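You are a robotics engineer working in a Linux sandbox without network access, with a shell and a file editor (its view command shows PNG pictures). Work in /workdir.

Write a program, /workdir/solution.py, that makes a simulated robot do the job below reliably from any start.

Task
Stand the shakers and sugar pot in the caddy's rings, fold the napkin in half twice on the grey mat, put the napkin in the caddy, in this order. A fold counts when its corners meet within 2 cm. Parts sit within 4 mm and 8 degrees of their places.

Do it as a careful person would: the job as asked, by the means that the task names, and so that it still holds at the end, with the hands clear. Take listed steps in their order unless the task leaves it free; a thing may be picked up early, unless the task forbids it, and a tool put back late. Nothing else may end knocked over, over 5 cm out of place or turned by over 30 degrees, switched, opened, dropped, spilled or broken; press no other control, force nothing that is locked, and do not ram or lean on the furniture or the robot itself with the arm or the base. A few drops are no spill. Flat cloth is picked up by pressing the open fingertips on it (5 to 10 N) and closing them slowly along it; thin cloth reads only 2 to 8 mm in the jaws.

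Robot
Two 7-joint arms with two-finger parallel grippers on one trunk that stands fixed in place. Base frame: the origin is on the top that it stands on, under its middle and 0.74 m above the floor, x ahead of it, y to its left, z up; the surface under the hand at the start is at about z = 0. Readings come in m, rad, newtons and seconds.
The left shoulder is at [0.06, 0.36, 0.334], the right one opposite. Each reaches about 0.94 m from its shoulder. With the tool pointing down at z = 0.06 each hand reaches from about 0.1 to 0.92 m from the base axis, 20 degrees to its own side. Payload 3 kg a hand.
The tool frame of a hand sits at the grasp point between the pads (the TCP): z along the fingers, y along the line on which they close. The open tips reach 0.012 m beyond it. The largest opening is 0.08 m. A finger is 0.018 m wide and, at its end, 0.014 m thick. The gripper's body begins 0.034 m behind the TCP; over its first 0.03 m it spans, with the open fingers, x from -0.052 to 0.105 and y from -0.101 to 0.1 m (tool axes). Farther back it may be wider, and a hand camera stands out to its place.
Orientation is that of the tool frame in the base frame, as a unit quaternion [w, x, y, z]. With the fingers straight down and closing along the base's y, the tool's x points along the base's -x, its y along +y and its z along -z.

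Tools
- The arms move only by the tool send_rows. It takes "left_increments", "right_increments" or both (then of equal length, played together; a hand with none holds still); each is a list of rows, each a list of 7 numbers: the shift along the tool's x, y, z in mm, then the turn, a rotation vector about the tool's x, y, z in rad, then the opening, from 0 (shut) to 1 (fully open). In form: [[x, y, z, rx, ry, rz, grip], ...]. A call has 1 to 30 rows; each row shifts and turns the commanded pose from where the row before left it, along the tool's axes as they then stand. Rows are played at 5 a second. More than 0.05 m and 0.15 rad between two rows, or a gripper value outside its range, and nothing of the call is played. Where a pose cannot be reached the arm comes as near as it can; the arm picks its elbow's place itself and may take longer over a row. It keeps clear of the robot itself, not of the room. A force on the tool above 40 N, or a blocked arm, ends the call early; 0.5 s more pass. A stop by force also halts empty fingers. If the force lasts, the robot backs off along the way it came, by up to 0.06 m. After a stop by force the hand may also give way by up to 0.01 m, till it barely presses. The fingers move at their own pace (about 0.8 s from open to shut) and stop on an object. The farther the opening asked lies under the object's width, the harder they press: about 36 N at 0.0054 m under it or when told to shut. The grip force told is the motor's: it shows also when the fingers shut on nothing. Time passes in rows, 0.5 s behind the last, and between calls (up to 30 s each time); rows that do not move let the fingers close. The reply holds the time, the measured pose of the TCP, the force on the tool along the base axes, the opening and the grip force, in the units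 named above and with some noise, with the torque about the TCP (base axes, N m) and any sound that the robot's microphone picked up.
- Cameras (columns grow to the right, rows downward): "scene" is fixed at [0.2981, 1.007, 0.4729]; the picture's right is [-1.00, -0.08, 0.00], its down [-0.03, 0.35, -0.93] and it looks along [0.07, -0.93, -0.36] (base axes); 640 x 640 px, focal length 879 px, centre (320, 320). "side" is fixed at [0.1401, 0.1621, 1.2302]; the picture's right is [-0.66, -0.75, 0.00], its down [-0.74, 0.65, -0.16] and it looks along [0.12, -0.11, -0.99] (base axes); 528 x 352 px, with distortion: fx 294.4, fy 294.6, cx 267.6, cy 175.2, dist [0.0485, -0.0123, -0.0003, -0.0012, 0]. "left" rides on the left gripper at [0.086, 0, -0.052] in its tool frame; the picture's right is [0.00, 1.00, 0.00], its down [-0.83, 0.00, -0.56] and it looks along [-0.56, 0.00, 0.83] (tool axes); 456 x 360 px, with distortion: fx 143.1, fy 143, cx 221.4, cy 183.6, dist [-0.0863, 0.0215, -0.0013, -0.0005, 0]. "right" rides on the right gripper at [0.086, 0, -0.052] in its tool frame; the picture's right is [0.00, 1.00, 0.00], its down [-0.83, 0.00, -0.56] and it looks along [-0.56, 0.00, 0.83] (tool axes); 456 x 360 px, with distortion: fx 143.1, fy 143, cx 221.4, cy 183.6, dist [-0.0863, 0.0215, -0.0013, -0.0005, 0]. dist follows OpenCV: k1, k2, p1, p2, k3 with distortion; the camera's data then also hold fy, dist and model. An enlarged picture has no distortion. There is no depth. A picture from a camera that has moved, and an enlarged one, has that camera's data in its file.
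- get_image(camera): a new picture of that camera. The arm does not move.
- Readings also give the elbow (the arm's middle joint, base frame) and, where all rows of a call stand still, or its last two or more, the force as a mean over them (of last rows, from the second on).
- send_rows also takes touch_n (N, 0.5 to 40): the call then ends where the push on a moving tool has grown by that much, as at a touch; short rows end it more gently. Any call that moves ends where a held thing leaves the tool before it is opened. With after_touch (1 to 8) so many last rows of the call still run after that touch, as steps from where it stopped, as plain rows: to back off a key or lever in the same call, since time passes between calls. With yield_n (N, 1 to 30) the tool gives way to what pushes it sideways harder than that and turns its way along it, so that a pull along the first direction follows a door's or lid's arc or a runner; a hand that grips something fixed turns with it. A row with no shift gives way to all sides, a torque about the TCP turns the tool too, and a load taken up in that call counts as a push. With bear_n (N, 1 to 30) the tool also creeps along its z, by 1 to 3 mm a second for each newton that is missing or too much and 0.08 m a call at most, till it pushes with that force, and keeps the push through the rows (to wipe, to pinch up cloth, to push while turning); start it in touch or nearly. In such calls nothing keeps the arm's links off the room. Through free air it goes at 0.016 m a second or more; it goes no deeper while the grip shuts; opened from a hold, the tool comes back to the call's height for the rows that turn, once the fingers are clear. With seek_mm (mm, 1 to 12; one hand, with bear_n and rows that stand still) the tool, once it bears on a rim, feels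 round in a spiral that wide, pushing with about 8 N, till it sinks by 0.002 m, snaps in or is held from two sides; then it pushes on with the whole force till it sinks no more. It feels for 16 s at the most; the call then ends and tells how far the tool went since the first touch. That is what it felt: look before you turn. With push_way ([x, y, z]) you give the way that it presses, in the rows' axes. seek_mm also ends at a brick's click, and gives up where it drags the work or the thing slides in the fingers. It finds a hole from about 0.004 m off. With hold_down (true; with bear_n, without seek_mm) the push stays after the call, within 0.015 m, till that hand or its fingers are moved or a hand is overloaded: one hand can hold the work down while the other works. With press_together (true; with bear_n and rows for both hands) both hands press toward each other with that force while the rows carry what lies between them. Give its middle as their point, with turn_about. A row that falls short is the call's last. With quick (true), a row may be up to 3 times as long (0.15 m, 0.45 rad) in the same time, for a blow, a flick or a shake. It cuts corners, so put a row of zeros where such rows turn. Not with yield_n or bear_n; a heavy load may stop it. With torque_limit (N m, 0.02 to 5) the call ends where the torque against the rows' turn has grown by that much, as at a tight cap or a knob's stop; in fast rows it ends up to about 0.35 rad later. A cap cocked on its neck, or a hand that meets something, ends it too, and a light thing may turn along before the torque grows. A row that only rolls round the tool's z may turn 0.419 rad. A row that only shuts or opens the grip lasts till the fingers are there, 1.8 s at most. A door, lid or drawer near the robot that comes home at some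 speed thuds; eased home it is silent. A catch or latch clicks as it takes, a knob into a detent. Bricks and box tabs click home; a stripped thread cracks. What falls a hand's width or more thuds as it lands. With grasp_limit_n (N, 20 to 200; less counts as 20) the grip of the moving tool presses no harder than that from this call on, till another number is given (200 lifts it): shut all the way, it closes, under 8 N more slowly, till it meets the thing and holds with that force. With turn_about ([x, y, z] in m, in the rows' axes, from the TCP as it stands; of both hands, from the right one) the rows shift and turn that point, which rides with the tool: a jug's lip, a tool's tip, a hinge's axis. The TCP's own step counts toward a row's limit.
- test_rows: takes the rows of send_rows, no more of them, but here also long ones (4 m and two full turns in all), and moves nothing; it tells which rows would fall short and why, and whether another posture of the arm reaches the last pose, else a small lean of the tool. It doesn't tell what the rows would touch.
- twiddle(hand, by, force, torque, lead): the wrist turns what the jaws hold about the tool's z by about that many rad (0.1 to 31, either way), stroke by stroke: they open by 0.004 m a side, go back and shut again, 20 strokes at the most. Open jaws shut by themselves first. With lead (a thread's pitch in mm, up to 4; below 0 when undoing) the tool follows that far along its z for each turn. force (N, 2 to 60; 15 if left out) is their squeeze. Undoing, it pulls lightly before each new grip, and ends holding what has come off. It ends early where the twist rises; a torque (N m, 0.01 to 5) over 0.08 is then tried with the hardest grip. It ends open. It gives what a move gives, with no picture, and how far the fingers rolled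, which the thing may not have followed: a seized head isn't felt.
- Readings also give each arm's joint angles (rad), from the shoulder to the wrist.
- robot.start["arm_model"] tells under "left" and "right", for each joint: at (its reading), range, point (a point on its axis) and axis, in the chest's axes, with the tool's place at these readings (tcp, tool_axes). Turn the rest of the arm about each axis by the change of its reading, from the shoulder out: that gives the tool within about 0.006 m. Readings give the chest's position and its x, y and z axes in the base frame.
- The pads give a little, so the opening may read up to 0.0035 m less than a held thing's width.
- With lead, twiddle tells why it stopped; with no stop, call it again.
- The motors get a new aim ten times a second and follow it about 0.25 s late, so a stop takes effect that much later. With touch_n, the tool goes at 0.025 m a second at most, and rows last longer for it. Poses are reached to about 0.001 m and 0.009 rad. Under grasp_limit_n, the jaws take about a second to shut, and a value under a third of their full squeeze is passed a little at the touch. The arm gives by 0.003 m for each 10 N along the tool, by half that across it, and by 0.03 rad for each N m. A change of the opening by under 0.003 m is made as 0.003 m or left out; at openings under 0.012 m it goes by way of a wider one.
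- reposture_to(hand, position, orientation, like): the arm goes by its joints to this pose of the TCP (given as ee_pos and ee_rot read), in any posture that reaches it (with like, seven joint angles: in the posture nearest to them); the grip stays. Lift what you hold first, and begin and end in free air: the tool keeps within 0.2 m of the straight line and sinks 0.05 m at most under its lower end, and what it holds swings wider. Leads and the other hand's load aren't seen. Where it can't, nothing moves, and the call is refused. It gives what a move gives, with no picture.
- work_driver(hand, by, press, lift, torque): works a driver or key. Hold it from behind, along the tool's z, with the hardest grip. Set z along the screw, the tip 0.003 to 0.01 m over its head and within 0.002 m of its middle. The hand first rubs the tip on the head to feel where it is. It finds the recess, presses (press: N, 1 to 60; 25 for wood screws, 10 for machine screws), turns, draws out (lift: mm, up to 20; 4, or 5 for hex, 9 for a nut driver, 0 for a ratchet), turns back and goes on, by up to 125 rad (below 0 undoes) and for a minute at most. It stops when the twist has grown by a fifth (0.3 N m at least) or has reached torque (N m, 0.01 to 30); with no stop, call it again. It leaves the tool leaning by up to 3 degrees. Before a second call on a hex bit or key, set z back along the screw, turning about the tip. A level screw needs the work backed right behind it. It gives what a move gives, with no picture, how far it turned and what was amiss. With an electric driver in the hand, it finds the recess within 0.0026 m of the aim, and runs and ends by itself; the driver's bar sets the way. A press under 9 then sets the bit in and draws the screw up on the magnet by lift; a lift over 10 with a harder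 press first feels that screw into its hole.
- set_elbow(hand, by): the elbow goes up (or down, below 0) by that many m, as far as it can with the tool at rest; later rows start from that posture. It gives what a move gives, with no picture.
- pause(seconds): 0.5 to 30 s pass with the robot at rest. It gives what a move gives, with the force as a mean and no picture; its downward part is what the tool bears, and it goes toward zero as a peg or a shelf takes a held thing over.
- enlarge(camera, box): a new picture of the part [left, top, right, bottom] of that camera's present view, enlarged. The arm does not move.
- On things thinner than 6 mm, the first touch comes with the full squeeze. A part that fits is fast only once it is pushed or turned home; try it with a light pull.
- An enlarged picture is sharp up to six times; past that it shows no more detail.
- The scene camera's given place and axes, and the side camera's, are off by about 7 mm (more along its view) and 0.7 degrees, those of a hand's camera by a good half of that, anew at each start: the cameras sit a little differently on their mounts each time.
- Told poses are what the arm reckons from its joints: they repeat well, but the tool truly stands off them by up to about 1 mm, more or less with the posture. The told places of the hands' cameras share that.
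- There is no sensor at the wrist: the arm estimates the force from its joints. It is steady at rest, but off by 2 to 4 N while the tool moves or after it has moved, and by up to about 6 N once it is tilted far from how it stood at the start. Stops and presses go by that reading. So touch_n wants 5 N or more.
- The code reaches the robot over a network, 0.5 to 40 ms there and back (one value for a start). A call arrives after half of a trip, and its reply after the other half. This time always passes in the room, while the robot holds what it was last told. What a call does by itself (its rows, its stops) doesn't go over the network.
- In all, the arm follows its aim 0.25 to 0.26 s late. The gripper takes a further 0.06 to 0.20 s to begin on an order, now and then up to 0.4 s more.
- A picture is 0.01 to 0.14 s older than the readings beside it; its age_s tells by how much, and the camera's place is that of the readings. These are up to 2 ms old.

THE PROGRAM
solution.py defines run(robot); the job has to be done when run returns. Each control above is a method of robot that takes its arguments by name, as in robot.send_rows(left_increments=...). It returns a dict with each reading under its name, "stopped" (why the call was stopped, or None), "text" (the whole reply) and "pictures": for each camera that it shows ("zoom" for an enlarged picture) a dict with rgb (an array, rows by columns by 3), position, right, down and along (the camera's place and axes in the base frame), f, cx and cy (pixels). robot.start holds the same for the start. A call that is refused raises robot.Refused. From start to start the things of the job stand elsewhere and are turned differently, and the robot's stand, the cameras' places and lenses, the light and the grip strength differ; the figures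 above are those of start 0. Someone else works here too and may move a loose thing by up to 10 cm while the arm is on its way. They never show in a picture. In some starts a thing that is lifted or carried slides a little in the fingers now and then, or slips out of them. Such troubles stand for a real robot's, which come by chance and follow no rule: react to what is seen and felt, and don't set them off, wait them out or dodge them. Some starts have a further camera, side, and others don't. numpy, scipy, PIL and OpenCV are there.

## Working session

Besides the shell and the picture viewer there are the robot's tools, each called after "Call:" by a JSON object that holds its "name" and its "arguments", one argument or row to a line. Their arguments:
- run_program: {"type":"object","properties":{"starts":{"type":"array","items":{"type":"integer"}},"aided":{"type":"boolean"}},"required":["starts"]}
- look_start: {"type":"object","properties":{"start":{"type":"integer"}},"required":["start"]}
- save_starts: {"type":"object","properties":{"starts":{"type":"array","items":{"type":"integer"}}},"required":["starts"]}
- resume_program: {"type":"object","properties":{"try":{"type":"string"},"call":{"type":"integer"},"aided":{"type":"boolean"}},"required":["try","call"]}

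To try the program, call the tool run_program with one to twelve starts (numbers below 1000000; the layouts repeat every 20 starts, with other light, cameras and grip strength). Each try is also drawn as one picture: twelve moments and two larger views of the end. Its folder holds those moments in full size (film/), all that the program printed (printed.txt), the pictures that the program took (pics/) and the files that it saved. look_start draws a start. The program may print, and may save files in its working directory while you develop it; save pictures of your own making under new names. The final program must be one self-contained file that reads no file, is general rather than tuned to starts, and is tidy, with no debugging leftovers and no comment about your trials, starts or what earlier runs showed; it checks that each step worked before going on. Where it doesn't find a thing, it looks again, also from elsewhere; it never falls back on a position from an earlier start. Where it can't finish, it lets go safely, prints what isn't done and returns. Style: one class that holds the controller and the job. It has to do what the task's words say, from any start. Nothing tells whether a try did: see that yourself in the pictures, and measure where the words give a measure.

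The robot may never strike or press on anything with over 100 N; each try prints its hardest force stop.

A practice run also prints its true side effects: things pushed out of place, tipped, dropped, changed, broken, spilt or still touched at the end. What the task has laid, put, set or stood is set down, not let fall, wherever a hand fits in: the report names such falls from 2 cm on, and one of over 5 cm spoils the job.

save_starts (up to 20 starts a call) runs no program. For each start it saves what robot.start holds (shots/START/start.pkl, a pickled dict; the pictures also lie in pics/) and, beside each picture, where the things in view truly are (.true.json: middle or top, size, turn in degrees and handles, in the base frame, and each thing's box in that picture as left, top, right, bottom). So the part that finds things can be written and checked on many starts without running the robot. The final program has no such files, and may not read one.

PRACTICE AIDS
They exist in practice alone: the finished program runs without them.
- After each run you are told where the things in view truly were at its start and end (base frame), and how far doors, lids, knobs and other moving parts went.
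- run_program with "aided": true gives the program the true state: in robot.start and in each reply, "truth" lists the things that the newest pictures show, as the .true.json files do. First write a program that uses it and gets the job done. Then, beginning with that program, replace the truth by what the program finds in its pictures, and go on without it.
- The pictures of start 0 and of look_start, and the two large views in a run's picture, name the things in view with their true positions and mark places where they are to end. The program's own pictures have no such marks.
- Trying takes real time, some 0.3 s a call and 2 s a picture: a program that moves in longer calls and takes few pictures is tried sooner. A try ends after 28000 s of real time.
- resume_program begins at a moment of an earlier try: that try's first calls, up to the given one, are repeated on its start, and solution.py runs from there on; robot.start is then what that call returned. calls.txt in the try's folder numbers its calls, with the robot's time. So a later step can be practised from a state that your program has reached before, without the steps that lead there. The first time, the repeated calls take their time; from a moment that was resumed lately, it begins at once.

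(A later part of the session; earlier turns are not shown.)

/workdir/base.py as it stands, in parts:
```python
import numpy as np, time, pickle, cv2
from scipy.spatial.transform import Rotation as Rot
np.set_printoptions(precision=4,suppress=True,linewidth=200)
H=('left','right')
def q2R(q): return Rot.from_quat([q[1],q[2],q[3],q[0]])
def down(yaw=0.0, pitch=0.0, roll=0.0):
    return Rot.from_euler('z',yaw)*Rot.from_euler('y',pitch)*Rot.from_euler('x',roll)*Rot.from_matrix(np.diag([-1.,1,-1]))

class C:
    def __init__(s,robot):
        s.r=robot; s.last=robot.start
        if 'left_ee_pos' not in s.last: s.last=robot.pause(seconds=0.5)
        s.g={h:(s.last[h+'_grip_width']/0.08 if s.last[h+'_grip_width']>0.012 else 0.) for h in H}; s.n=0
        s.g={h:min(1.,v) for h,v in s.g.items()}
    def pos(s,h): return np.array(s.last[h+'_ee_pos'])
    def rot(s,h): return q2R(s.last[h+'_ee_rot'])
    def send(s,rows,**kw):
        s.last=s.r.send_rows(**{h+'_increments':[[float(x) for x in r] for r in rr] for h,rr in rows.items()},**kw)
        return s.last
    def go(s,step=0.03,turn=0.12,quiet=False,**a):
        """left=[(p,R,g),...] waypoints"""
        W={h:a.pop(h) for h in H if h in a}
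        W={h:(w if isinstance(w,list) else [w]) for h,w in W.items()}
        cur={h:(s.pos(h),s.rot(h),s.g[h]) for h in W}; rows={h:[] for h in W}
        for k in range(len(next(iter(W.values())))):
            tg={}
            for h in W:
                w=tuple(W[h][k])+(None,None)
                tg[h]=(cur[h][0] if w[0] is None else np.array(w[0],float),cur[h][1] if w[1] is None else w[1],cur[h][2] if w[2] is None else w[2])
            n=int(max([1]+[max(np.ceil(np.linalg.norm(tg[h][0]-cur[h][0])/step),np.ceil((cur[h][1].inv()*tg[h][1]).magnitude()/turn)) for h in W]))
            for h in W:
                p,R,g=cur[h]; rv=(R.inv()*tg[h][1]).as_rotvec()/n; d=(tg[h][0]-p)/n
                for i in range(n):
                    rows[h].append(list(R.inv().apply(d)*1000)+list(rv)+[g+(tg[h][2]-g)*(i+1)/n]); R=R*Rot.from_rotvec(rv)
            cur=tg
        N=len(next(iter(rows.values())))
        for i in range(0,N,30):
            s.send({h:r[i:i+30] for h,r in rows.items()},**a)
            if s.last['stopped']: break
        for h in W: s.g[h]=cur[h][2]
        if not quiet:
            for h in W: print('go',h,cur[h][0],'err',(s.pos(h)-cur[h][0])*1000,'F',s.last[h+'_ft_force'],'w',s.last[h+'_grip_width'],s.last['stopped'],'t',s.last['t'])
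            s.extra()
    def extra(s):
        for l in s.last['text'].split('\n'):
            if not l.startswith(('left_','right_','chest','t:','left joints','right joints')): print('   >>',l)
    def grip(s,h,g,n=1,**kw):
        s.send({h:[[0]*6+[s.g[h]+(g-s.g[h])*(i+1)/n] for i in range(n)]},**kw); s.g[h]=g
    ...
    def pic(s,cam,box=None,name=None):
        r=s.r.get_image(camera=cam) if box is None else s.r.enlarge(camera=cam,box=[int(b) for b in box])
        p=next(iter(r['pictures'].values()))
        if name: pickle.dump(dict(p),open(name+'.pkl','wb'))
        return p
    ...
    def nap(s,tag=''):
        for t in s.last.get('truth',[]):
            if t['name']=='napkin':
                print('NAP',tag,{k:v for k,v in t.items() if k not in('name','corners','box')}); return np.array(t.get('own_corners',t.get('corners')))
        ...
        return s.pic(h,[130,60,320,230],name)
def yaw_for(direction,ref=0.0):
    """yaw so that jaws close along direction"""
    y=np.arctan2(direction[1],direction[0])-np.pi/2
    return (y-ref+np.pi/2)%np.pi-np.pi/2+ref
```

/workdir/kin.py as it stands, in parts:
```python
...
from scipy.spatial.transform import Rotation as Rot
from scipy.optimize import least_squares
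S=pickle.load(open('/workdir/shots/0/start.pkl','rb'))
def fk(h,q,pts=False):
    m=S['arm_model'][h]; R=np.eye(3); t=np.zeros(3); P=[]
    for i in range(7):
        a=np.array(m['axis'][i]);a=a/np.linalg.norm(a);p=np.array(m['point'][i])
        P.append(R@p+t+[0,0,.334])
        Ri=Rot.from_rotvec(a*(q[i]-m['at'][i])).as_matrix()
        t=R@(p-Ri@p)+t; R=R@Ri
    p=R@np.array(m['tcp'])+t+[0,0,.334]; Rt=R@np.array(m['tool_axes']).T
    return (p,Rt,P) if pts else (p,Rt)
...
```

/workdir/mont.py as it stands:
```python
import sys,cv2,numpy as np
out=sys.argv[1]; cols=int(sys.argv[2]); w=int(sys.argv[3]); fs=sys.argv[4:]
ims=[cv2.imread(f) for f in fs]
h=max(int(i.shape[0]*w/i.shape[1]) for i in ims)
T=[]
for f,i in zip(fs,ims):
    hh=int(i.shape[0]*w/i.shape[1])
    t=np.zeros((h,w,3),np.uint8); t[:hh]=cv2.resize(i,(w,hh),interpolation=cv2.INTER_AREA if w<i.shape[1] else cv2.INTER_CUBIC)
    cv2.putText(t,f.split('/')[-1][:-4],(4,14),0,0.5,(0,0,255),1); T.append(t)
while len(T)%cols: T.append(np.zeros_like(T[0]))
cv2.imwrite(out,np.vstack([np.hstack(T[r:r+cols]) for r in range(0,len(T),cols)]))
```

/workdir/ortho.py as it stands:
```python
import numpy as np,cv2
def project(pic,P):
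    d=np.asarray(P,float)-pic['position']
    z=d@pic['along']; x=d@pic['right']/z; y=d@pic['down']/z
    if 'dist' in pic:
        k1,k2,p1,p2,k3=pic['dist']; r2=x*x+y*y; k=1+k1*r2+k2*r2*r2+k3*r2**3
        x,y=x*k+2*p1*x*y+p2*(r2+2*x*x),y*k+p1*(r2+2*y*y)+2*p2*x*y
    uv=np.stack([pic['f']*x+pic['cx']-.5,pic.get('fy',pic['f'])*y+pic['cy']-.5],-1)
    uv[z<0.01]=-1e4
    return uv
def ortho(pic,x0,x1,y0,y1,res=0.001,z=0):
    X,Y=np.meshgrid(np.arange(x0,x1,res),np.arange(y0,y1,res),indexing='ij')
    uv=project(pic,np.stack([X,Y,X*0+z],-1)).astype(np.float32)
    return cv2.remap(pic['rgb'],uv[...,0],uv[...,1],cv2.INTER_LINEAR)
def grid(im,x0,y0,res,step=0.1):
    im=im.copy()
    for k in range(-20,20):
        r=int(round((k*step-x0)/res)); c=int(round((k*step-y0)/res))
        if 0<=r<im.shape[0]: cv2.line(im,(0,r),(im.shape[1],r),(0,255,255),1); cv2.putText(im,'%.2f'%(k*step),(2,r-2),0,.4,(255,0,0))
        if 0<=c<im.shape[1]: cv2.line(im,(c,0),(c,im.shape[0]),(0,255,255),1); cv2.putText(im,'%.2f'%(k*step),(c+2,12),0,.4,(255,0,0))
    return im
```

Call:
{"name": "run_program", "arguments": {
  "starts": [1],
  "aided": true
}}

```text
start 1: the program ran to its end; ended at 203 s after 113 calls; force stops 0; side effects: none; picture: runs/004_start1/film.png
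truly, at the start (base frame, m): shaker middle [0.232, 0.28, 0.037], turned 112.0 degrees; shaker middle [0.421, 0.312, 0.037], turned 122.0 degrees; sugar pot middle [0.34, 0.346, 0.037], turned 117.0 degrees; napkin middle [0.276, 0.108, 0.014], its own corners [[0.219, 0.187, 0.001], [0.19, 0.031, 0.001], [0.351, 0.022, 0.001], [0.353, 0.205, 0.001]], 30% lying open; grey mat top [0.4, -0.285, 0.0], turned 90.0 degrees; caddy top [0.575, 0.125, 0.005], turned 90.0 degrees; caddy middle [0.544, 0.125, 0.013], turned 90.0 degrees
truly, at the end (base frame, m): shaker middle [0.232, 0.28, 0.037], turned 112.0 degrees; shaker middle [0.421, 0.312, 0.037], turned 122.0 degrees; sugar pot middle [0.34, 0.346, 0.037], turned 117.0 degrees; napkin middle [0.384, -0.222, 0.003], its own corners [[0.233, -0.061, 0.001], [0.219, -0.364, 0.001], [0.502, -0.304, 0.001], [0.536, -0.056, 0.001]], 91% lying open; grey mat top [0.4, -0.285, 0.0], turned 90.0 degrees; caddy top [0.575, 0.125, 0.005], turned 90.0 degrees; caddy middle [0.544, 0.125, 0.013], turned 90.0 degrees
18 ] err [ 0.2579 -0.2421  0.    ] F [-0.2, -1.3, -0.3] w 0.002 None t 154.7
NAP 3 {'centre': [0.397, -0.251, 0.003], 'top_z': 0.026, 'own_corners': [[0.218, -0.115, 0.001], [0.249, -0.404, 0.001], [0.501, -0.304, 0.001], [0.535, -0.07, 0.001]], 'lies_open': 0.89}
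go right [ 0.5112 -0.0929  0.027 ] err [-120.4218 -146.0177   89.6   ] F [0.3, -1.2, -2.1] w 0.0598 None t 161.4
   >> right hand out of reach, approached as far as the arm can: row 6 (row 6: joint 5, 6 at its end (1 is at the shoulder); short by 0.02 m and 0.017 rad)
go right [ 0.5112 -0.0929  0.017 ] err [-49.5218 -54.3177  34.4   ] F [-0.2, -1.2, -0.7] w 0.0397 None t 168.2
   >> right hand out of reach, approached as far as the arm can: row 8 (row 8: joint 5, 6 at its end (1 is at the shoulder); short by 0.006 m and 0.017 rad)
pinch right [ 0.4625 -0.1468  0.0135] F [-3.3, -1.4, 9.2] w 0.0 32.4 None 172.6
go right [ 0.4625 -0.1468  0.0435] err [-0.3 -0.3 -2.6] F [-0.2, -1.2, -0.9] w 0.0 None t 173.7
NAP lift {'centre': [0.397, -0.251, 0.003], 'top_z': 0.026, 'own_corners': [[0.218, -0.115, 0.001], [0.249, -0.404, 0.001], [0.501, -0.304, 0.001], [0.536, -0.07, 0.001]], 'lies_open': 0.89}
go right [ 0.5459 -0.0941  0.018 ] err [-73.1579 -45.4579  21.8   ] F [-1.8, -0.2, -0.2] w 0.0 None t 174.4
   >> right hand out of reach, approached as far as the arm can: row 1 (row 1: joint 5, 6 at its end (1 is at the shoulder); short by 0.007 m and 0.0 rad)
NAP 0 {'centre': [0.397, -0.251, 0.003], 'top_z': 0.026, 'own_corners': [[0.218, -0.115, 0.001], [0.249, -0.404, 0.001], [0.501, -0.304, 0.001], [0.536, -0.07, 0.001]], 'lies_open': 0.89}
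go right [ 0.2452 -0.1337  0.027 ] err [-0.5235  0.7516  0.4   ] F [-0.9, 0.8, 0.9] w 0.0395 None t 182.3
go right [ 0.2452 -0.1337  0.017 ] err [ 0.2765  0.0516 -0.1   ] F [0.3, 0.9, -0.6] w 0.0395 None t 183.4
pinch right [ 0.245  -0.1335  0.0135] F [0.7, 0.6, 6.2] w 0.0019 14.5 None 192.4
go right [ 0.245  -0.1335  0.0435] err [ 0.5  0.1 -1.5] F [-0.1, 0.4, -1.0] w 0.0019 None t 193.5
NAP lift {'centre': [0.385, -0.243, 0.005], 'top_z': 0.037, 'own_corners': [[0.236, -0.114, 0.022], [0.243, -0.409, 0.001], [0.501, -0.303, 0.001], [0.521, -0.06, 0.001]], 'lies_open': 0.88}
go right [ 0.2641 -0.0941  0.018 ] err [-0.2421 -0.2579 -0.6   ] F [0.2, -0.4, -0.6] w 0.0018 None t 195.0
NAP end {'centre': [0.384, -0.222, 0.003], 'top_z': 0.025, 'own_corners': [[0.233, -0.061, 0.001], [0.219, -0.364, 0.001], [0.502, -0.304, 0.001], [0.536, -0.056, 0.001]], 'lies_open': 0.91}
```

```bash
cd /workdir; R=$(ls -d runs/* | tail -1); grep -v "^go" $R/printed.txt | cut -c1-230; python3 mont.py v/m.png 5 400 $(ls $R/pics/*.png | grep -v "/000_" | grep -v side)
```

```text
NAP 2 {'centre': [0.276, 0.108, 0.014], 'top_z': 0.043, 'own_corners': [[0.219, 0.187, 0.001], [0.19, 0.031, 0.001], [0.351, 0.022, 0.001], [0.353, 0.205, 0.001]], 'lies_open': 0.3}
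pinch right [0.331  0.0486 0.0144] F [1.0, -1.4, 7.4] w 0.0 32.7 None 13.5
NAP lift {'centre': [0.275, 0.111, 0.013], 'top_z': 0.041, 'own_corners': [[0.216, 0.193, 0.001], [0.189, 0.028, 0.001], [0.343, 0.029, 0.001], [0.355, 0.205, 0.001]], 'lies_open': 0.31}
NAP 1 {'centre': [0.275, 0.111, 0.013], 'top_z': 0.041, 'own_corners': [[0.216, 0.193, 0.001], [0.189, 0.028, 0.001], [0.343, 0.029, 0.001], [0.355, 0.205, 0.001]], 'lies_open': 0.31}
pinch right [0.2129 0.0521 0.0136] F [-1.5, -1.4, 14.3] w 0.0026 26.4 None 32.0
NAP lift {'centre': [0.275, 0.109, 0.015], 'top_z': 0.054, 'own_corners': [[0.215, 0.194, 0.001], [0.208, 0.031, 0.017], [0.344, 0.028, 0.001], [0.355, 0.205, 0.001]], 'lies_open': 0.32}
NAP 2 {'centre': [0.268, -0.044, 0.008], 'top_z': 0.044, 'own_corners': [[0.081, -0.013, 0.001], [0.224, -0.221, 0.001], [0.391, -0.075, 0.001], [0.299, 0.176, 0.001]], 'lies_open': 0.73}
pinch right [ 0.3593 -0.0652  0.0137] F [-0.9, -0.2, 9.1] w 0.002 8.5 None 57.3
NAP lift {'centre': [0.272, -0.044, 0.009], 'top_z': 0.041, 'own_corners': [[0.08, -0.013, 0.001], [0.257, -0.242, 0.001], [0.37, -0.07, 0.001], [0.299, 0.174, 0.001]], 'lies_open': 0.72}
   >> right hand out of reach, approached as far as the arm can: row 14 (row 14: joint 6, 7 at its end (1 is at the shoulder); short by 0.02 m and 0.017 rad)
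NAP 1 {'centre': [0.395, -0.209, 0.006], 'top_z': 0.039, 'own_corners': [[0.179, -0.125, 0.001], [0.308, -0.381, 0.001], [0.486, -0.215, 0.001], [0.458, -0.002, 0.001]], 'lies_open': 0.79}
pinch right [ 0.3165 -0.3485  0.014 ] F [0.4, 0.3, 9.1] w 0.0022 22.5 None 79.2
NAP lift {'centre': [0.394, -0.215, 0.006], 'top_z': 0.04, 'own_corners': [[0.171, -0.143, 0.001], [0.316, -0.38, 0.003], [0.486, -0.216, 0.001], [0.458, -0.002, 0.001]], 'lies_open': 0.82}
   >> right hand out of reach, approached as far as the arm can: row 3 (row 3: the arm would meet the robot's body; short by 0.007 m and 0.0 rad)
NAP 3 {'centre': [0.378, -0.226, 0.004], 'top_z': 0.034, 'own_corners': [[0.162, -0.13, 0.001], [0.283, -0.434, 0.001], [0.485, -0.229, 0.001], [0.464, -0.013, 0.001]], 'lies_open': 0.89}
   >> right hand out of reach, approached as far as the arm can: row 8 (row 8: joint 5, 6 at its end (1 is at the shoulder); short by 0.03 m and 0.035 rad)
pinch right [ 0.4261 -0.0807  0.0135] F [-2.0, -1.1, 7.8] w 0.0 32.5 None 100.2
NAP lift {'centre': [0.381, -0.22, 0.004], 'top_z': 0.035, 'own_corners': [[0.163, -0.126, 0.001], [0.285, -0.429, 0.002], [0.484, -0.23, 0.001], [0.464, -0.01, 0.001]], 'lies_open': 0.9}
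   >> right hand out of reach, approached as far as the arm can: row 1 (row 1: joint 5, 6 at its end (1 is at the shoulder); short by 0.01 m and 0.017 rad)
NAP 0 {'centre': [0.381, -0.22, 0.004], 'top_z': 0.035, 'own_corners': [[0.163, -0.126, 0.001], [0.285, -0.429, 0.002], [0.484, -0.23, 0.001], [0.464, -0.01, 0.001]], 'lies_open': 0.9}
pinch right [ 0.1932 -0.1383  0.0135] F [0.9, -0.7, 5.4] w 0.0 32.5 None 115.5
NAP lift {'centre': [0.371, -0.217, 0.004], 'top_z': 0.035, 'own_corners': [[0.167, -0.128, 0.001], [0.276, -0.424, 0.001], [0.485, -0.23, 0.001], [0.454, -0.006, 0.001]], 'lies_open': 0.89}
NAP 2 {'centre': [0.371, -0.217, 0.004], 'top_z': 0.035, 'own_corners': [[0.167, -0.128, 0.001], [0.276, -0.424, 0.001], [0.485, -0.23, 0.001], [0.454, -0.006, 0.001]], 'lies_open': 0.89}
   >> right hand out of reach, approached as far as the arm can: row 8 (row 8: joint 6, 7 at its end (1 is at the shoulder); short by 0.019 m and 0.017 rad)
pinch right [ 0.4534 -0.2216  0.0135] F [0.1, -1.9, 9.3] w 0.0017 31.1 None 132.0
NAP lift {'centre': [0.381, -0.219, 0.007], 'top_z': 0.037, 'own_corners': [[0.177, -0.129, 0.001], [0.286, -0.421, 0.002], [0.468, -0.238, 0.001], [0.47, -0.017, 0.001]], 'lies_open': 0.84}
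   >> right hand out of reach, approached as far as the arm can: row 3 (row 3: joint 6, 7 at its end (1 is at the shoulder); short by 0.011 m and 0.0 rad)
NAP 1 {'centre': [0.407, -0.247, 0.005], 'top_z': 0.031, 'own_corners': [[0.223, -0.123, 0.001], [0.28, -0.429, 0.001], [0.487, -0.277, 0.001], [0.534, -0.067, 0.001]], 'lies_open': 0.82}
pinch right [ 0.295  -0.3988  0.0136] F [1.5, -0.5, 9.1] w 0.002 22.6 None 152.2
NAP lift {'centre': [0.405, -0.254, 0.005], 'top_z': 0.04, 'own_corners': [[0.219, -0.125, 0.001], [0.294, -0.413, 0.016], [0.493, -0.29, 0.001], [0.534, -0.067, 0.001]], 'lies_open': 0.86}
NAP 3 {'centre': [0.397, -0.251, 0.003], 'top_z': 0.026, 'own_corners': [[0.218, -0.115, 0.001], [0.249, -0.404, 0.001], [0.501, -0.304, 0.001], [0.535, -0.07, 0.001]], 'lies_open': 0.89}
   >> right hand out of reach, approached as far as the arm can: row 6 (row 6: joint 5, 6 at its end (1 is at the shoulder); short by 0.02 m and 0.017 rad)
   >> right hand out of reach, approached as far as the arm can: row 8 (row 8: joint 5, 6 at its end (1 is at the shoulder); short by 0.006 m and 0.017 rad)
pinch right [ 0.4625 -0.1468  0.0135] F [-3.3, -1.4, 9.2] w 0.0 32.4 None 172.6
NAP lift {'centre': [0.397, -0.251, 0.003], 'top_z': 0.026, 'own_corners': [[0.218, -0.115, 0.001], [0.249, -0.404, 0.001], [0.501, -0.304, 0.001], [0.536, -0.07, 0.001]], 'lies_open': 0.89}
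   >> right hand out of reach, approached as far as the arm can: row 1 (row 1: joint 5, 6 at its end (1 is at the shoulder); short by 0.007 m and 0.0 rad)
NAP 0 {'centre': [0.397, -0.251, 0.003], 'top_z': 0.026, 'own_corners': [[0.218, -0.115, 0.001], [0.249, -0.404, 0.001], [0.501, -0.304, 0.001], [0.536, -0.07, 0.001]], 'lies_open': 0.89}
pinch right [ 0.245  -0.1335  0.0135] F [0.7, 0.6, 6.2] w 0.0019 14.5 None 192.4
NAP lift {'centre': [0.385, -0.243, 0.005], 'top_z': 0.037, 'own_corners': [[0.236, -0.114, 0.022], [0.243, -0.409, 0.001], [0.501, -0.303, 0.001], [0.521, -0.06, 0.001]], 'lies_open': 0.88}
NAP end {'centre': [0.384, -0.222, 0.003], 'top_z': 0.025, 'own_corners': [[0.233, -0.061, 0.001], [0.219, -0.364, 0.001], [0.502, -0.304, 0.001], [0.536, -0.056, 0.001]], 'lies_open': 0.91}
```

View /workdir/v/m.png

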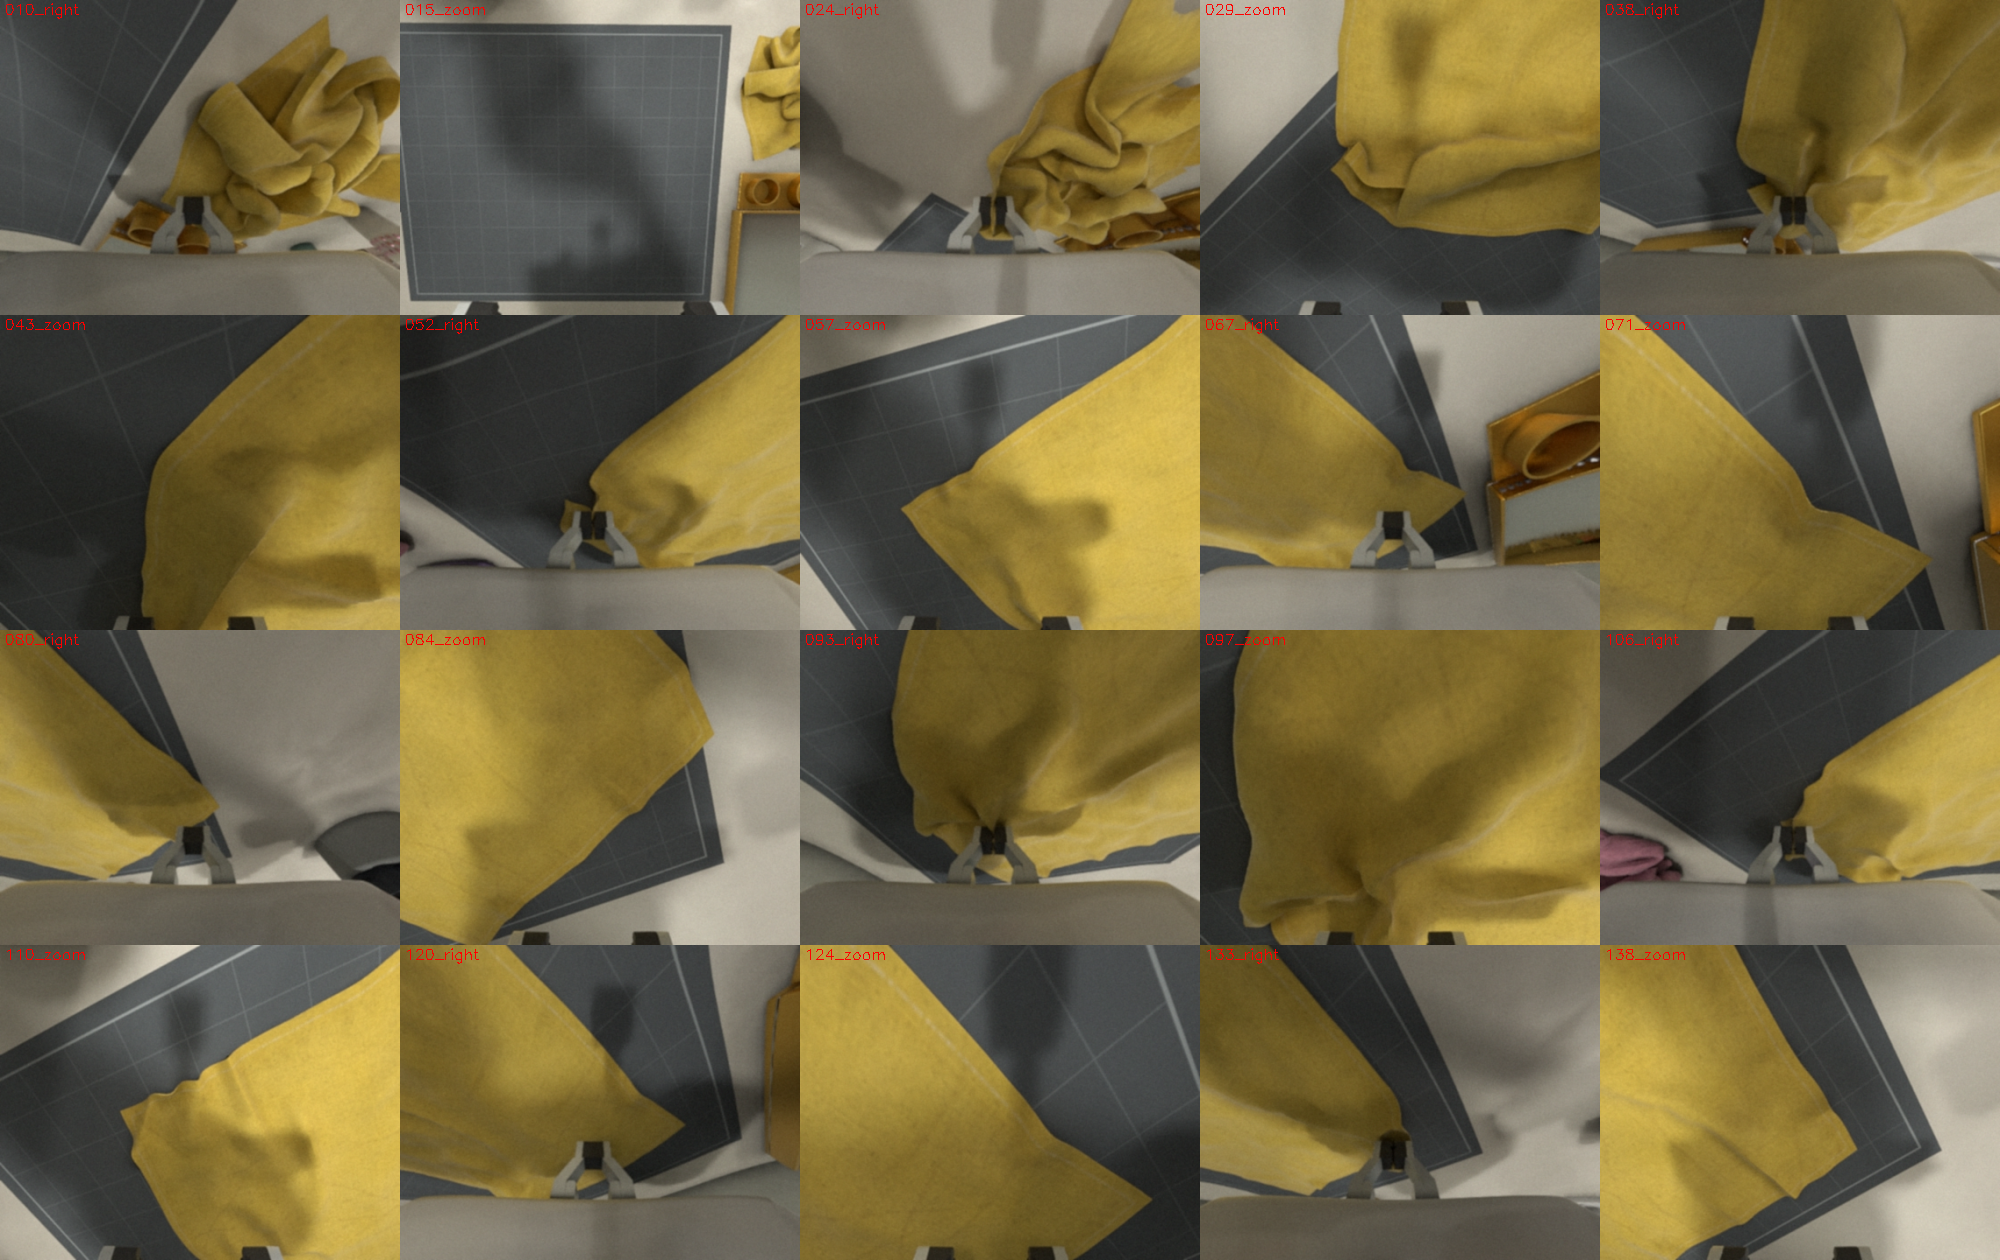

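```bash
cd /workdir
python3 - <<'EOF'
s=open('/workdir/base.py').read()
s=s.replace("def yaw_for(","""    def fk(s,h,q):
        m=s.model[h]; R=np.eye(3); t=np.zeros(3)
        for i in range(7):
            a=np.array(m['axis'][i]);a=a/np.linalg.norm(a);p=np.array(m['point'][i])
            Ri=Rot.from_rotvec(a*(q[i]-m['at'][i])).as_matrix()
            t=R@(p-Ri@p)+t; R=R@Ri
        return R@np.array(m['tcp'])+t+[0,0,.334],Rot.from_matrix(R@np.array(m['tool_axes']).T)
    def ik(s,h,p,R):
        m=s.model[h]; lo,hi=np.array(m['range']).T; sg=m['axis'][0][2]
        az=np.arctan2(p[1]-m['point'][0][1],p[0]-.06)
        x=R.apply([-1,0,0]); yaw=np.arctan2(x[1],x[0]); q7=(sg*(az-yaw)+0.785+np.pi)%(2*np.pi)-np.pi-0.785
        q0=np.clip(np.array([az*sg,0.3,0,2.0,0,0.8,q7]),lo+1e-3,hi-1e-3)
        def f(q):
            pp,RR=s.fk(h,q); return np.r_[pp-p,0.2*(RR*R.inv()).as_rotvec(),1e-3*q[[2,4]]]
        r=least_squares(f,q0,bounds=(lo,hi),max_nfev=40)
        return r.x,np.linalg.norm(r.fun[:6])
    def q(s,h): return np.array(s.last[h+'_joint angles'])
    def repost(s,h,p,R):
        q,e=s.ik(h,np.array(p),R); x,y,z,w=R.as_quat(); t=s.last['t']
        s.last=s.r.reposture_to(hand=h,position=[float(v) for v in p],orientation=[w,x,y,z],like=[float(v) for v in q])
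        print('repost',h,p,'want',q,'got',s.q(h),'dt',s.last['t']-t,s.pos(h)); s.extra()
def yaw_for(""")
s=s.replace("import numpy as np, time","from scipy.optimize import least_squares\nimport numpy as np, time")
s=s.replace("        s.g={h:min(1.,v)","        s.model=robot.start.get('arm_model') or MODEL\n        s.g={h:min(1.,v)")
import pickle
m=pickle.load(open('/workdir/shots/0/start.pkl','rb'))['arm_model']
s=s.replace("H=('left','right')","H=('left','right')\nMODEL="+repr(m))
s=s.replace("s.last['stopped'],'t',s.last['t'])","s.last['stopped'],'t',s.last['t'],'q',s.q(h).round(2))")
open('/workdir/base.py','w').write(s)
EOF
cat > e.py <<'EOF'
def run(robot):
    c=C(robot); h='right'
    print(list(robot.start), c.q('right'))
    c.go(right=([0.3,-0.1,0.2],))
    c.repost('right',[0.45,-0.23,0.33],down(0,0.45))
    c.pic('right',[130,60,320,230]); K=c.nap()
    spots=[(0.33,-0.15),(0.45,-0.15),(0.33,-0.27),(0.43,-0.25)]
    k=0
    for w,f,n in [(0.04,9,10),(0.02,9,5),(0.02,6,5),(0.02,14,5),(0.012,9,4),(0.03,9,3),(0.03,9,15),(0.03,4,8)]:
        xy=list(spots[k%4]); k+=1; g=w/0.08; R=down(0)
        c.go(quiet=True,right=[(xy+[0.05],R,g),(xy+[0.02],R)]); c.go(quiet=True,right=(xy+[0.015],R))
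        t=c.last['t']
        c.send({h:[[0]*6+[g]]*3},bear_n=f)
        print('== w,f,n',w,f,n,'pressed',c.pos(h),c.last['right_ft_force'],c.last['right_moment'],(c.rot(h)*R.inv()).as_rotvec(),round(c.last['t']-t,1)); c.extra(); t=c.last['t']
        c.send({h:[[0]*6+[g*(1-(i+1)/n)] for i in range(n)]},bear_n=f); c.g[h]=0
        print('   closed',c.pos(h),c.last['right_ft_force'],c.last['right_moment'],c.last['right_grip_width'],round(c.last['t']-t,1)); c.extra()
        c.pic('right',[170,170,280,260])
        c.go(quiet=True,right=(xy+[0.03],R)); print('   lifted',c.last['right_grip_width'],c.last['right_gripper_force'],c.q(h))
        c.pic('right',[170,170,280,260])
        c.go(quiet=True,right=(xy+[0.013],R)); c.grip(h,g,4)
        c.go(quiet=True,right=(xy+[0.05],R)); c.pic('right',[130,100,320,260])
EOF
cat base.py e.py > solution.py; tail -2 runs/004_start1/calls.txt
```

```text
112 203.0 s send_rows
113 203.0 s enlarge
```

Call:
{"name": "resume_program", "arguments": {
  "try": "004_start1",
  "call": 113,
  "aided": true
}}

```text
start 1: the program ran to its end; ended at 312 s after 91 calls; force stops 7, the hardest at 40 N; side effects: none; picture: runs/005_start1/film.png
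truly, at the start (base frame, m): shaker middle [0.232, 0.28, 0.037], turned 112.0 degrees; shaker middle [0.421, 0.312, 0.037], turned 122.0 degrees; sugar pot middle [0.34, 0.346, 0.037], turned 117.0 degrees; napkin middle [0.276, 0.108, 0.014], its own corners [[0.219, 0.187, 0.001], [0.19, 0.031, 0.001], [0.351, 0.022, 0.001], [0.353, 0.205, 0.001]], 30% lying open; grey mat top [0.4, -0.285, 0.0], turned 90.0 degrees; caddy top [0.575, 0.125, 0.005], turned 90.0 degrees; caddy middle [0.544, 0.125, 0.013], turned 90.0 degrees
truly, at the end (base frame, m): shaker middle [0.232, 0.28, 0.037], turned 112.0 degrees; shaker middle [0.421, 0.312, 0.037], turned 122.0 degrees; sugar pot middle [0.34, 0.346, 0.037], turned 117.0 degrees; napkin middle [0.388, -0.212, 0.003], its own corners [[0.235, -0.047, 0.001], [0.223, -0.35, 0.001], [0.503, -0.3, 0.001], [0.532, -0.049, 0.001]], 89% lying open; grey mat top [0.4, -0.285, 0.0], turned 90.0 degrees; caddy top [0.575, 0.125, 0.005], turned 90.0 degrees; caddy middle [0.544, 0.125, 0.013], turned 90.0 degrees
he measured one
   closed [ 0.3316 -0.2693  0.0142] [-0.4, 0.9, 2.2] [-0.12, 0.04, -0.03] 0.004 1.5
   >> stops so far: 4, the hardest at 40 N
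   >> stopped in row 4 (right hand): the force on the tool passed its limit at 40 N (the readings are from after the stop); the commanded pose is now the measured one
   lifted 0.0 32.5 [ 0.367  0.218 -0.171  2.998 -0.45  -0.082  0.646]
== w,f,n 0.02 14 5 pressed [ 0.4306 -0.25    0.0135] [-0.4, -0.4, 11.9] [-0.08, 0.1, 0.21] [ 0.    -0.002  0.004] 1.1
   >> stops so far: 4, the hardest at 40 N
   closed [ 0.4313 -0.2499  0.0134] [-0.7, -0.8, 13.5] [0.04, 0.19, 0.19] 0.0008 6.5
   >> stops so far: 4, the hardest at 40 N
   lifted 0.0 0.0 [ 0.082  0.335  0.124  2.709 -0.347  0.115  0.55 ]
== w,f,n 0.012 9 4 pressed [ 0.3304 -0.1496  0.0134] [0.0, -0.5, 3.1] [0.19, 0.06, 0.02] [ 0.    -0.002 -0.002] 1.1
   >> stops so far: 4, the hardest at 40 N
   closed [ 0.3303 -0.1494  0.0135] [-0.3, 0.4, 2.3] [0.14, -0.12, -0.12] 0.0019 7.7
   >> stops so far: 4, the hardest at 40 N
   lifted 0.0 32.2 [ 0.499  0.276  0.051  2.836 -0.435  0.033  0.984]
== w,f,n 0.03 9 3 pressed [ 0.4502 -0.1493  0.0136] [1.2, 0.1, 8.6] [0.05, 0.17, -0.04] [ 0.    -0.002  0.002] 1.1
   >> stops so far: 4, the hardest at 40 N
   closed [ 0.4502 -0.1495  0.0136] [-1.6, -1.8, 9.7] [0.06, 0.02, -0.16] 0.0016 6.6
   >> stops so far: 4, the hardest at 40 N
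   lifted 0.0016 12.6 [ 0.257  0.407  0.173  2.541 -0.326  0.209  0.735]
== w,f,n 0.03 9 15 pressed [ 0.33   -0.2706  0.0146] [-1.1, 0.0, 1.4] [-0.12, 0.11, -0.16] [-0.002 -0.004  0.002] 1.1
   >> stops so far: 5, the hardest at 40 N
   >> stopped in row 3 (right hand): the force on the tool passed its limit at 40 N (the readings are from after the stop); the commanded pose is now the measured one
   closed [ 0.3314 -0.2701  0.0136] [-0.2, -0.8, 3.5] [-0.05, -0.03, 0.06] 0.0239 1.1
   >> stops so far: 6, the hardest at 40 N
   >> stopped in row 2 (right hand): the force on the tool passed its limit at 40 N (the readings are from after the stop); the commanded pose is now the measured one
   lifted 0.0 32.5 [ 0.368  0.218 -0.178  2.997 -0.473 -0.08   0.667]
== w,f,n 0.03 4 8 pressed [ 0.4295 -0.2494  0.0135] [-1.0, -0.8, 4.5] [-0.07, 0.05, -0.04] [0.002 0.    0.002] 1.1
   >> stops so far: 6, the hardest at 40 N
   closed [ 0.4295 -0.2494  0.0135] [0.0, -0.7, 2.9] [0.05, 0.14, -0.03] 0.0 3.2
   >> stops so far: 6, the hardest at 40 N
   lifted 0.0 32.4 [ 0.03   0.321  0.166  2.707 -0.394  0.133  0.578]
```

```bash
cd /workdir; R=$(ls -d runs/* | tail -1); cat $R/printed.txt | cut -c1-230; python3 mont.py v/m.png 6 330 $(ls $R/pics/*zoom.png | tail -24)
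```

```text
['stopped', 'text', 't', 'left_ee_pos', 'left_ee_rot', 'left_ft_force', 'left_moment', 'left_grip_width', 'left_gripper_force', 'left_joint angles', 'left_elbow', 'right_ee_pos', 'right_ee_rot', 'right_ft_force', 'right_moment', '
go right [ 0.3 -0.1  0.2] err [-24.9  -1.  -68.8] F [-0.1, 0.5, -1.3] w 0.037 None t 203.7 q [ 0.34  0.28  0.62  2.37  2.86 -0.57 -2.89]
   >> right hand out of reach, approached as far as the arm can: row 1 (row 1: joint 5, 6 at its end (1 is at the shoulder); short by 0.022 m and 0.0 rad)
repost right [0.45, -0.23, 0.33] want [ 0.2773 -0.1357 -0.0115  2.1878  0.1132  1.5258  0.2361] got [ 0.211 -0.138  0.052  2.189  0.117  1.527  0.232] dt 5.0 [ 0.4499 -0.2305  0.3303]
NAP  {'centre': [0.384, -0.222, 0.003], 'top_z': 0.025, 'own_corners': [[0.233, -0.061, 0.001], [0.219, -0.364, 0.001], [0.502, -0.304, 0.001], [0.536, -0.056, 0.001]], 'lies_open': 0.91}
== w,f,n 0.04 9 10 pressed [ 0.3312 -0.1497  0.0136] [0.9, 0.8, 0.2] [-0.17, 0.21, -0.04] [-0.002 -0.002 -0.002] 1.4
   >> stops so far: 1, the hardest at 40 N
   >> stopped in row 3 (right hand): the force on the tool passed its limit at 40 N (the readings are from after the stop); the commanded pose is now the measured one
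   closed [ 0.3316 -0.1494  0.0136] [-0.4, -0.3, 0.2] [-0.03, 0.13, 0.01] 0.0338 0.6
   >> stops so far: 2, the hardest at 40 N
   >> stopped in row 1 (right hand): the force on the tool passed its limit at 40 N (the readings are from after the stop); the commanded pose is now the measured one
   lifted 0.0 32.8 [ 0.613  0.258  0.007  2.857 -0.159  0.024  0.78 ]
== w,f,n 0.02 9 5 pressed [ 0.4506 -0.1497  0.0133] [-2.9, -1.1, 10.2] [-0.1, 0.11, -0.07] [ 0.002 -0.004 -0.008] 1.2
   >> stops so far: 2, the hardest at 40 N
   closed [ 0.4508 -0.1495  0.0133] [-0.2, 0.6, 7.5] [-0.07, 0.06, -0.16] 0.0 2.3
   >> stops so far: 2, the hardest at 40 N
   lifted 0.0 32.4 [ 0.401  0.398  0.066  2.548 -0.119  0.197  0.585]
== w,f,n 0.02 6 5 pressed [ 0.3306 -0.2694  0.0143] [0.4, -0.1, 2.1] [-0.03, 0.19, -0.11] [ 0.    -0.002  0.004] 1.4
   >> stops so far: 3, the hardest at 40 N
   >> stopped in row 3 (right hand): the force on the tool passed its limit at 40 N (the readings are from after the stop); the commanded pose is now the measured one
   closed [ 0.3316 -0.2693  0.0142] [-0.4, 0.9, 2.2] [-0.12, 0.04, -0.03] 0.004 1.5
   >> stops so far: 4, the hardest at 40 N
   >> stopped in row 4 (right hand): the force on the tool passed its limit at 40 N (the readings are from after the stop); the commanded pose is now the measured one
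   lifted 0.0 32.5 [ 0.367  0.218 -0.171  2.998 -0.45  -0.082  0.646]
== w,f,n 0.02 14 5 pressed [ 0.4306 -0.25    0.0135] [-0.4, -0.4, 11.9] [-0.08, 0.1, 0.21] [ 0.    -0.002  0.004] 1.1
   >> stops so far: 4, the hardest at 40 N
   closed [ 0.4313 -0.2499  0.0134] [-0.7, -0.8, 13.5] [0.04, 0.19, 0.19] 0.0008 6.5
   >> stops so far: 4, the hardest at 40 N
   lifted 0.0 0.0 [ 0.082  0.335  0.124  2.709 -0.347  0.115  0.55 ]
== w,f,n 0.012 9 4 pressed [ 0.3304 -0.1496  0.0134] [0.0, -0.5, 3.1] [0.19, 0.06, 0.02] [ 0.    -0.002 -0.002] 1.1
   >> stops so far: 4, the hardest at 40 N
   closed [ 0.3303 -0.1494  0.0135] [-0.3, 0.4, 2.3] [0.14, -0.12, -0.12] 0.0019 7.7
   >> stops so far: 4, the hardest at 40 N
   lifted 0.0 32.2 [ 0.499  0.276  0.051  2.836 -0.435  0.033  0.984]
== w,f,n 0.03 9 3 pressed [ 0.4502 -0.1493  0.0136] [1.2, 0.1, 8.6] [0.05, 0.17, -0.04] [ 0.    -0.002  0.002] 1.1
   >> stops so far: 4, the hardest at 40 N
   closed [ 0.4502 -0.1495  0.0136] [-1.6, -1.8, 9.7] [0.06, 0.02, -0.16] 0.0016 6.6
   >> stops so far: 4, the hardest at 40 N
   lifted 0.0016 12.6 [ 0.257  0.407  0.173  2.541 -0.326  0.209  0.735]
== w,f,n 0.03 9 15 pressed [ 0.33   -0.2706  0.0146] [-1.1, 0.0, 1.4] [-0.12, 0.11, -0.16] [-0.002 -0.004  0.002] 1.1
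   >> stops so far: 5, the hardest at 40 N
   >> stopped in row 3 (right hand): the force on the tool passed its limit at 40 N (the readings are from after the stop); the commanded pose is now the measured one
   closed [ 0.3314 -0.2701  0.0136] [-0.2, -0.8, 3.5] [-0.05, -0.03, 0.06] 0.0239 1.1
   >> stops so far: 6, the hardest at 40 N
   >> stopped in row 2 (right hand): the force on the tool passed its limit at 40 N (the readings are from after the stop); the commanded pose is now the measured one
   lifted 0.0 32.5 [ 0.368  0.218 -0.178  2.997 -0.473 -0.08   0.667]
== w,f,n 0.03 4 8 pressed [ 0.4295 -0.2494  0.0135] [-1.0, -0.8, 4.5] [-0.07, 0.05, -0.04] [0.002 0.    0.002] 1.1
   >> stops so far: 6, the hardest at 40 N
   closed [ 0.4295 -0.2494  0.0135] [0.0, -0.7, 2.9] [0.05, 0.14, -0.03] 0.0 3.2
   >> stops so far: 6, the hardest at 40 N
   lifted 0.0 32.4 [ 0.03   0.321  0.166  2.707 -0.394  0.133  0.578]
```

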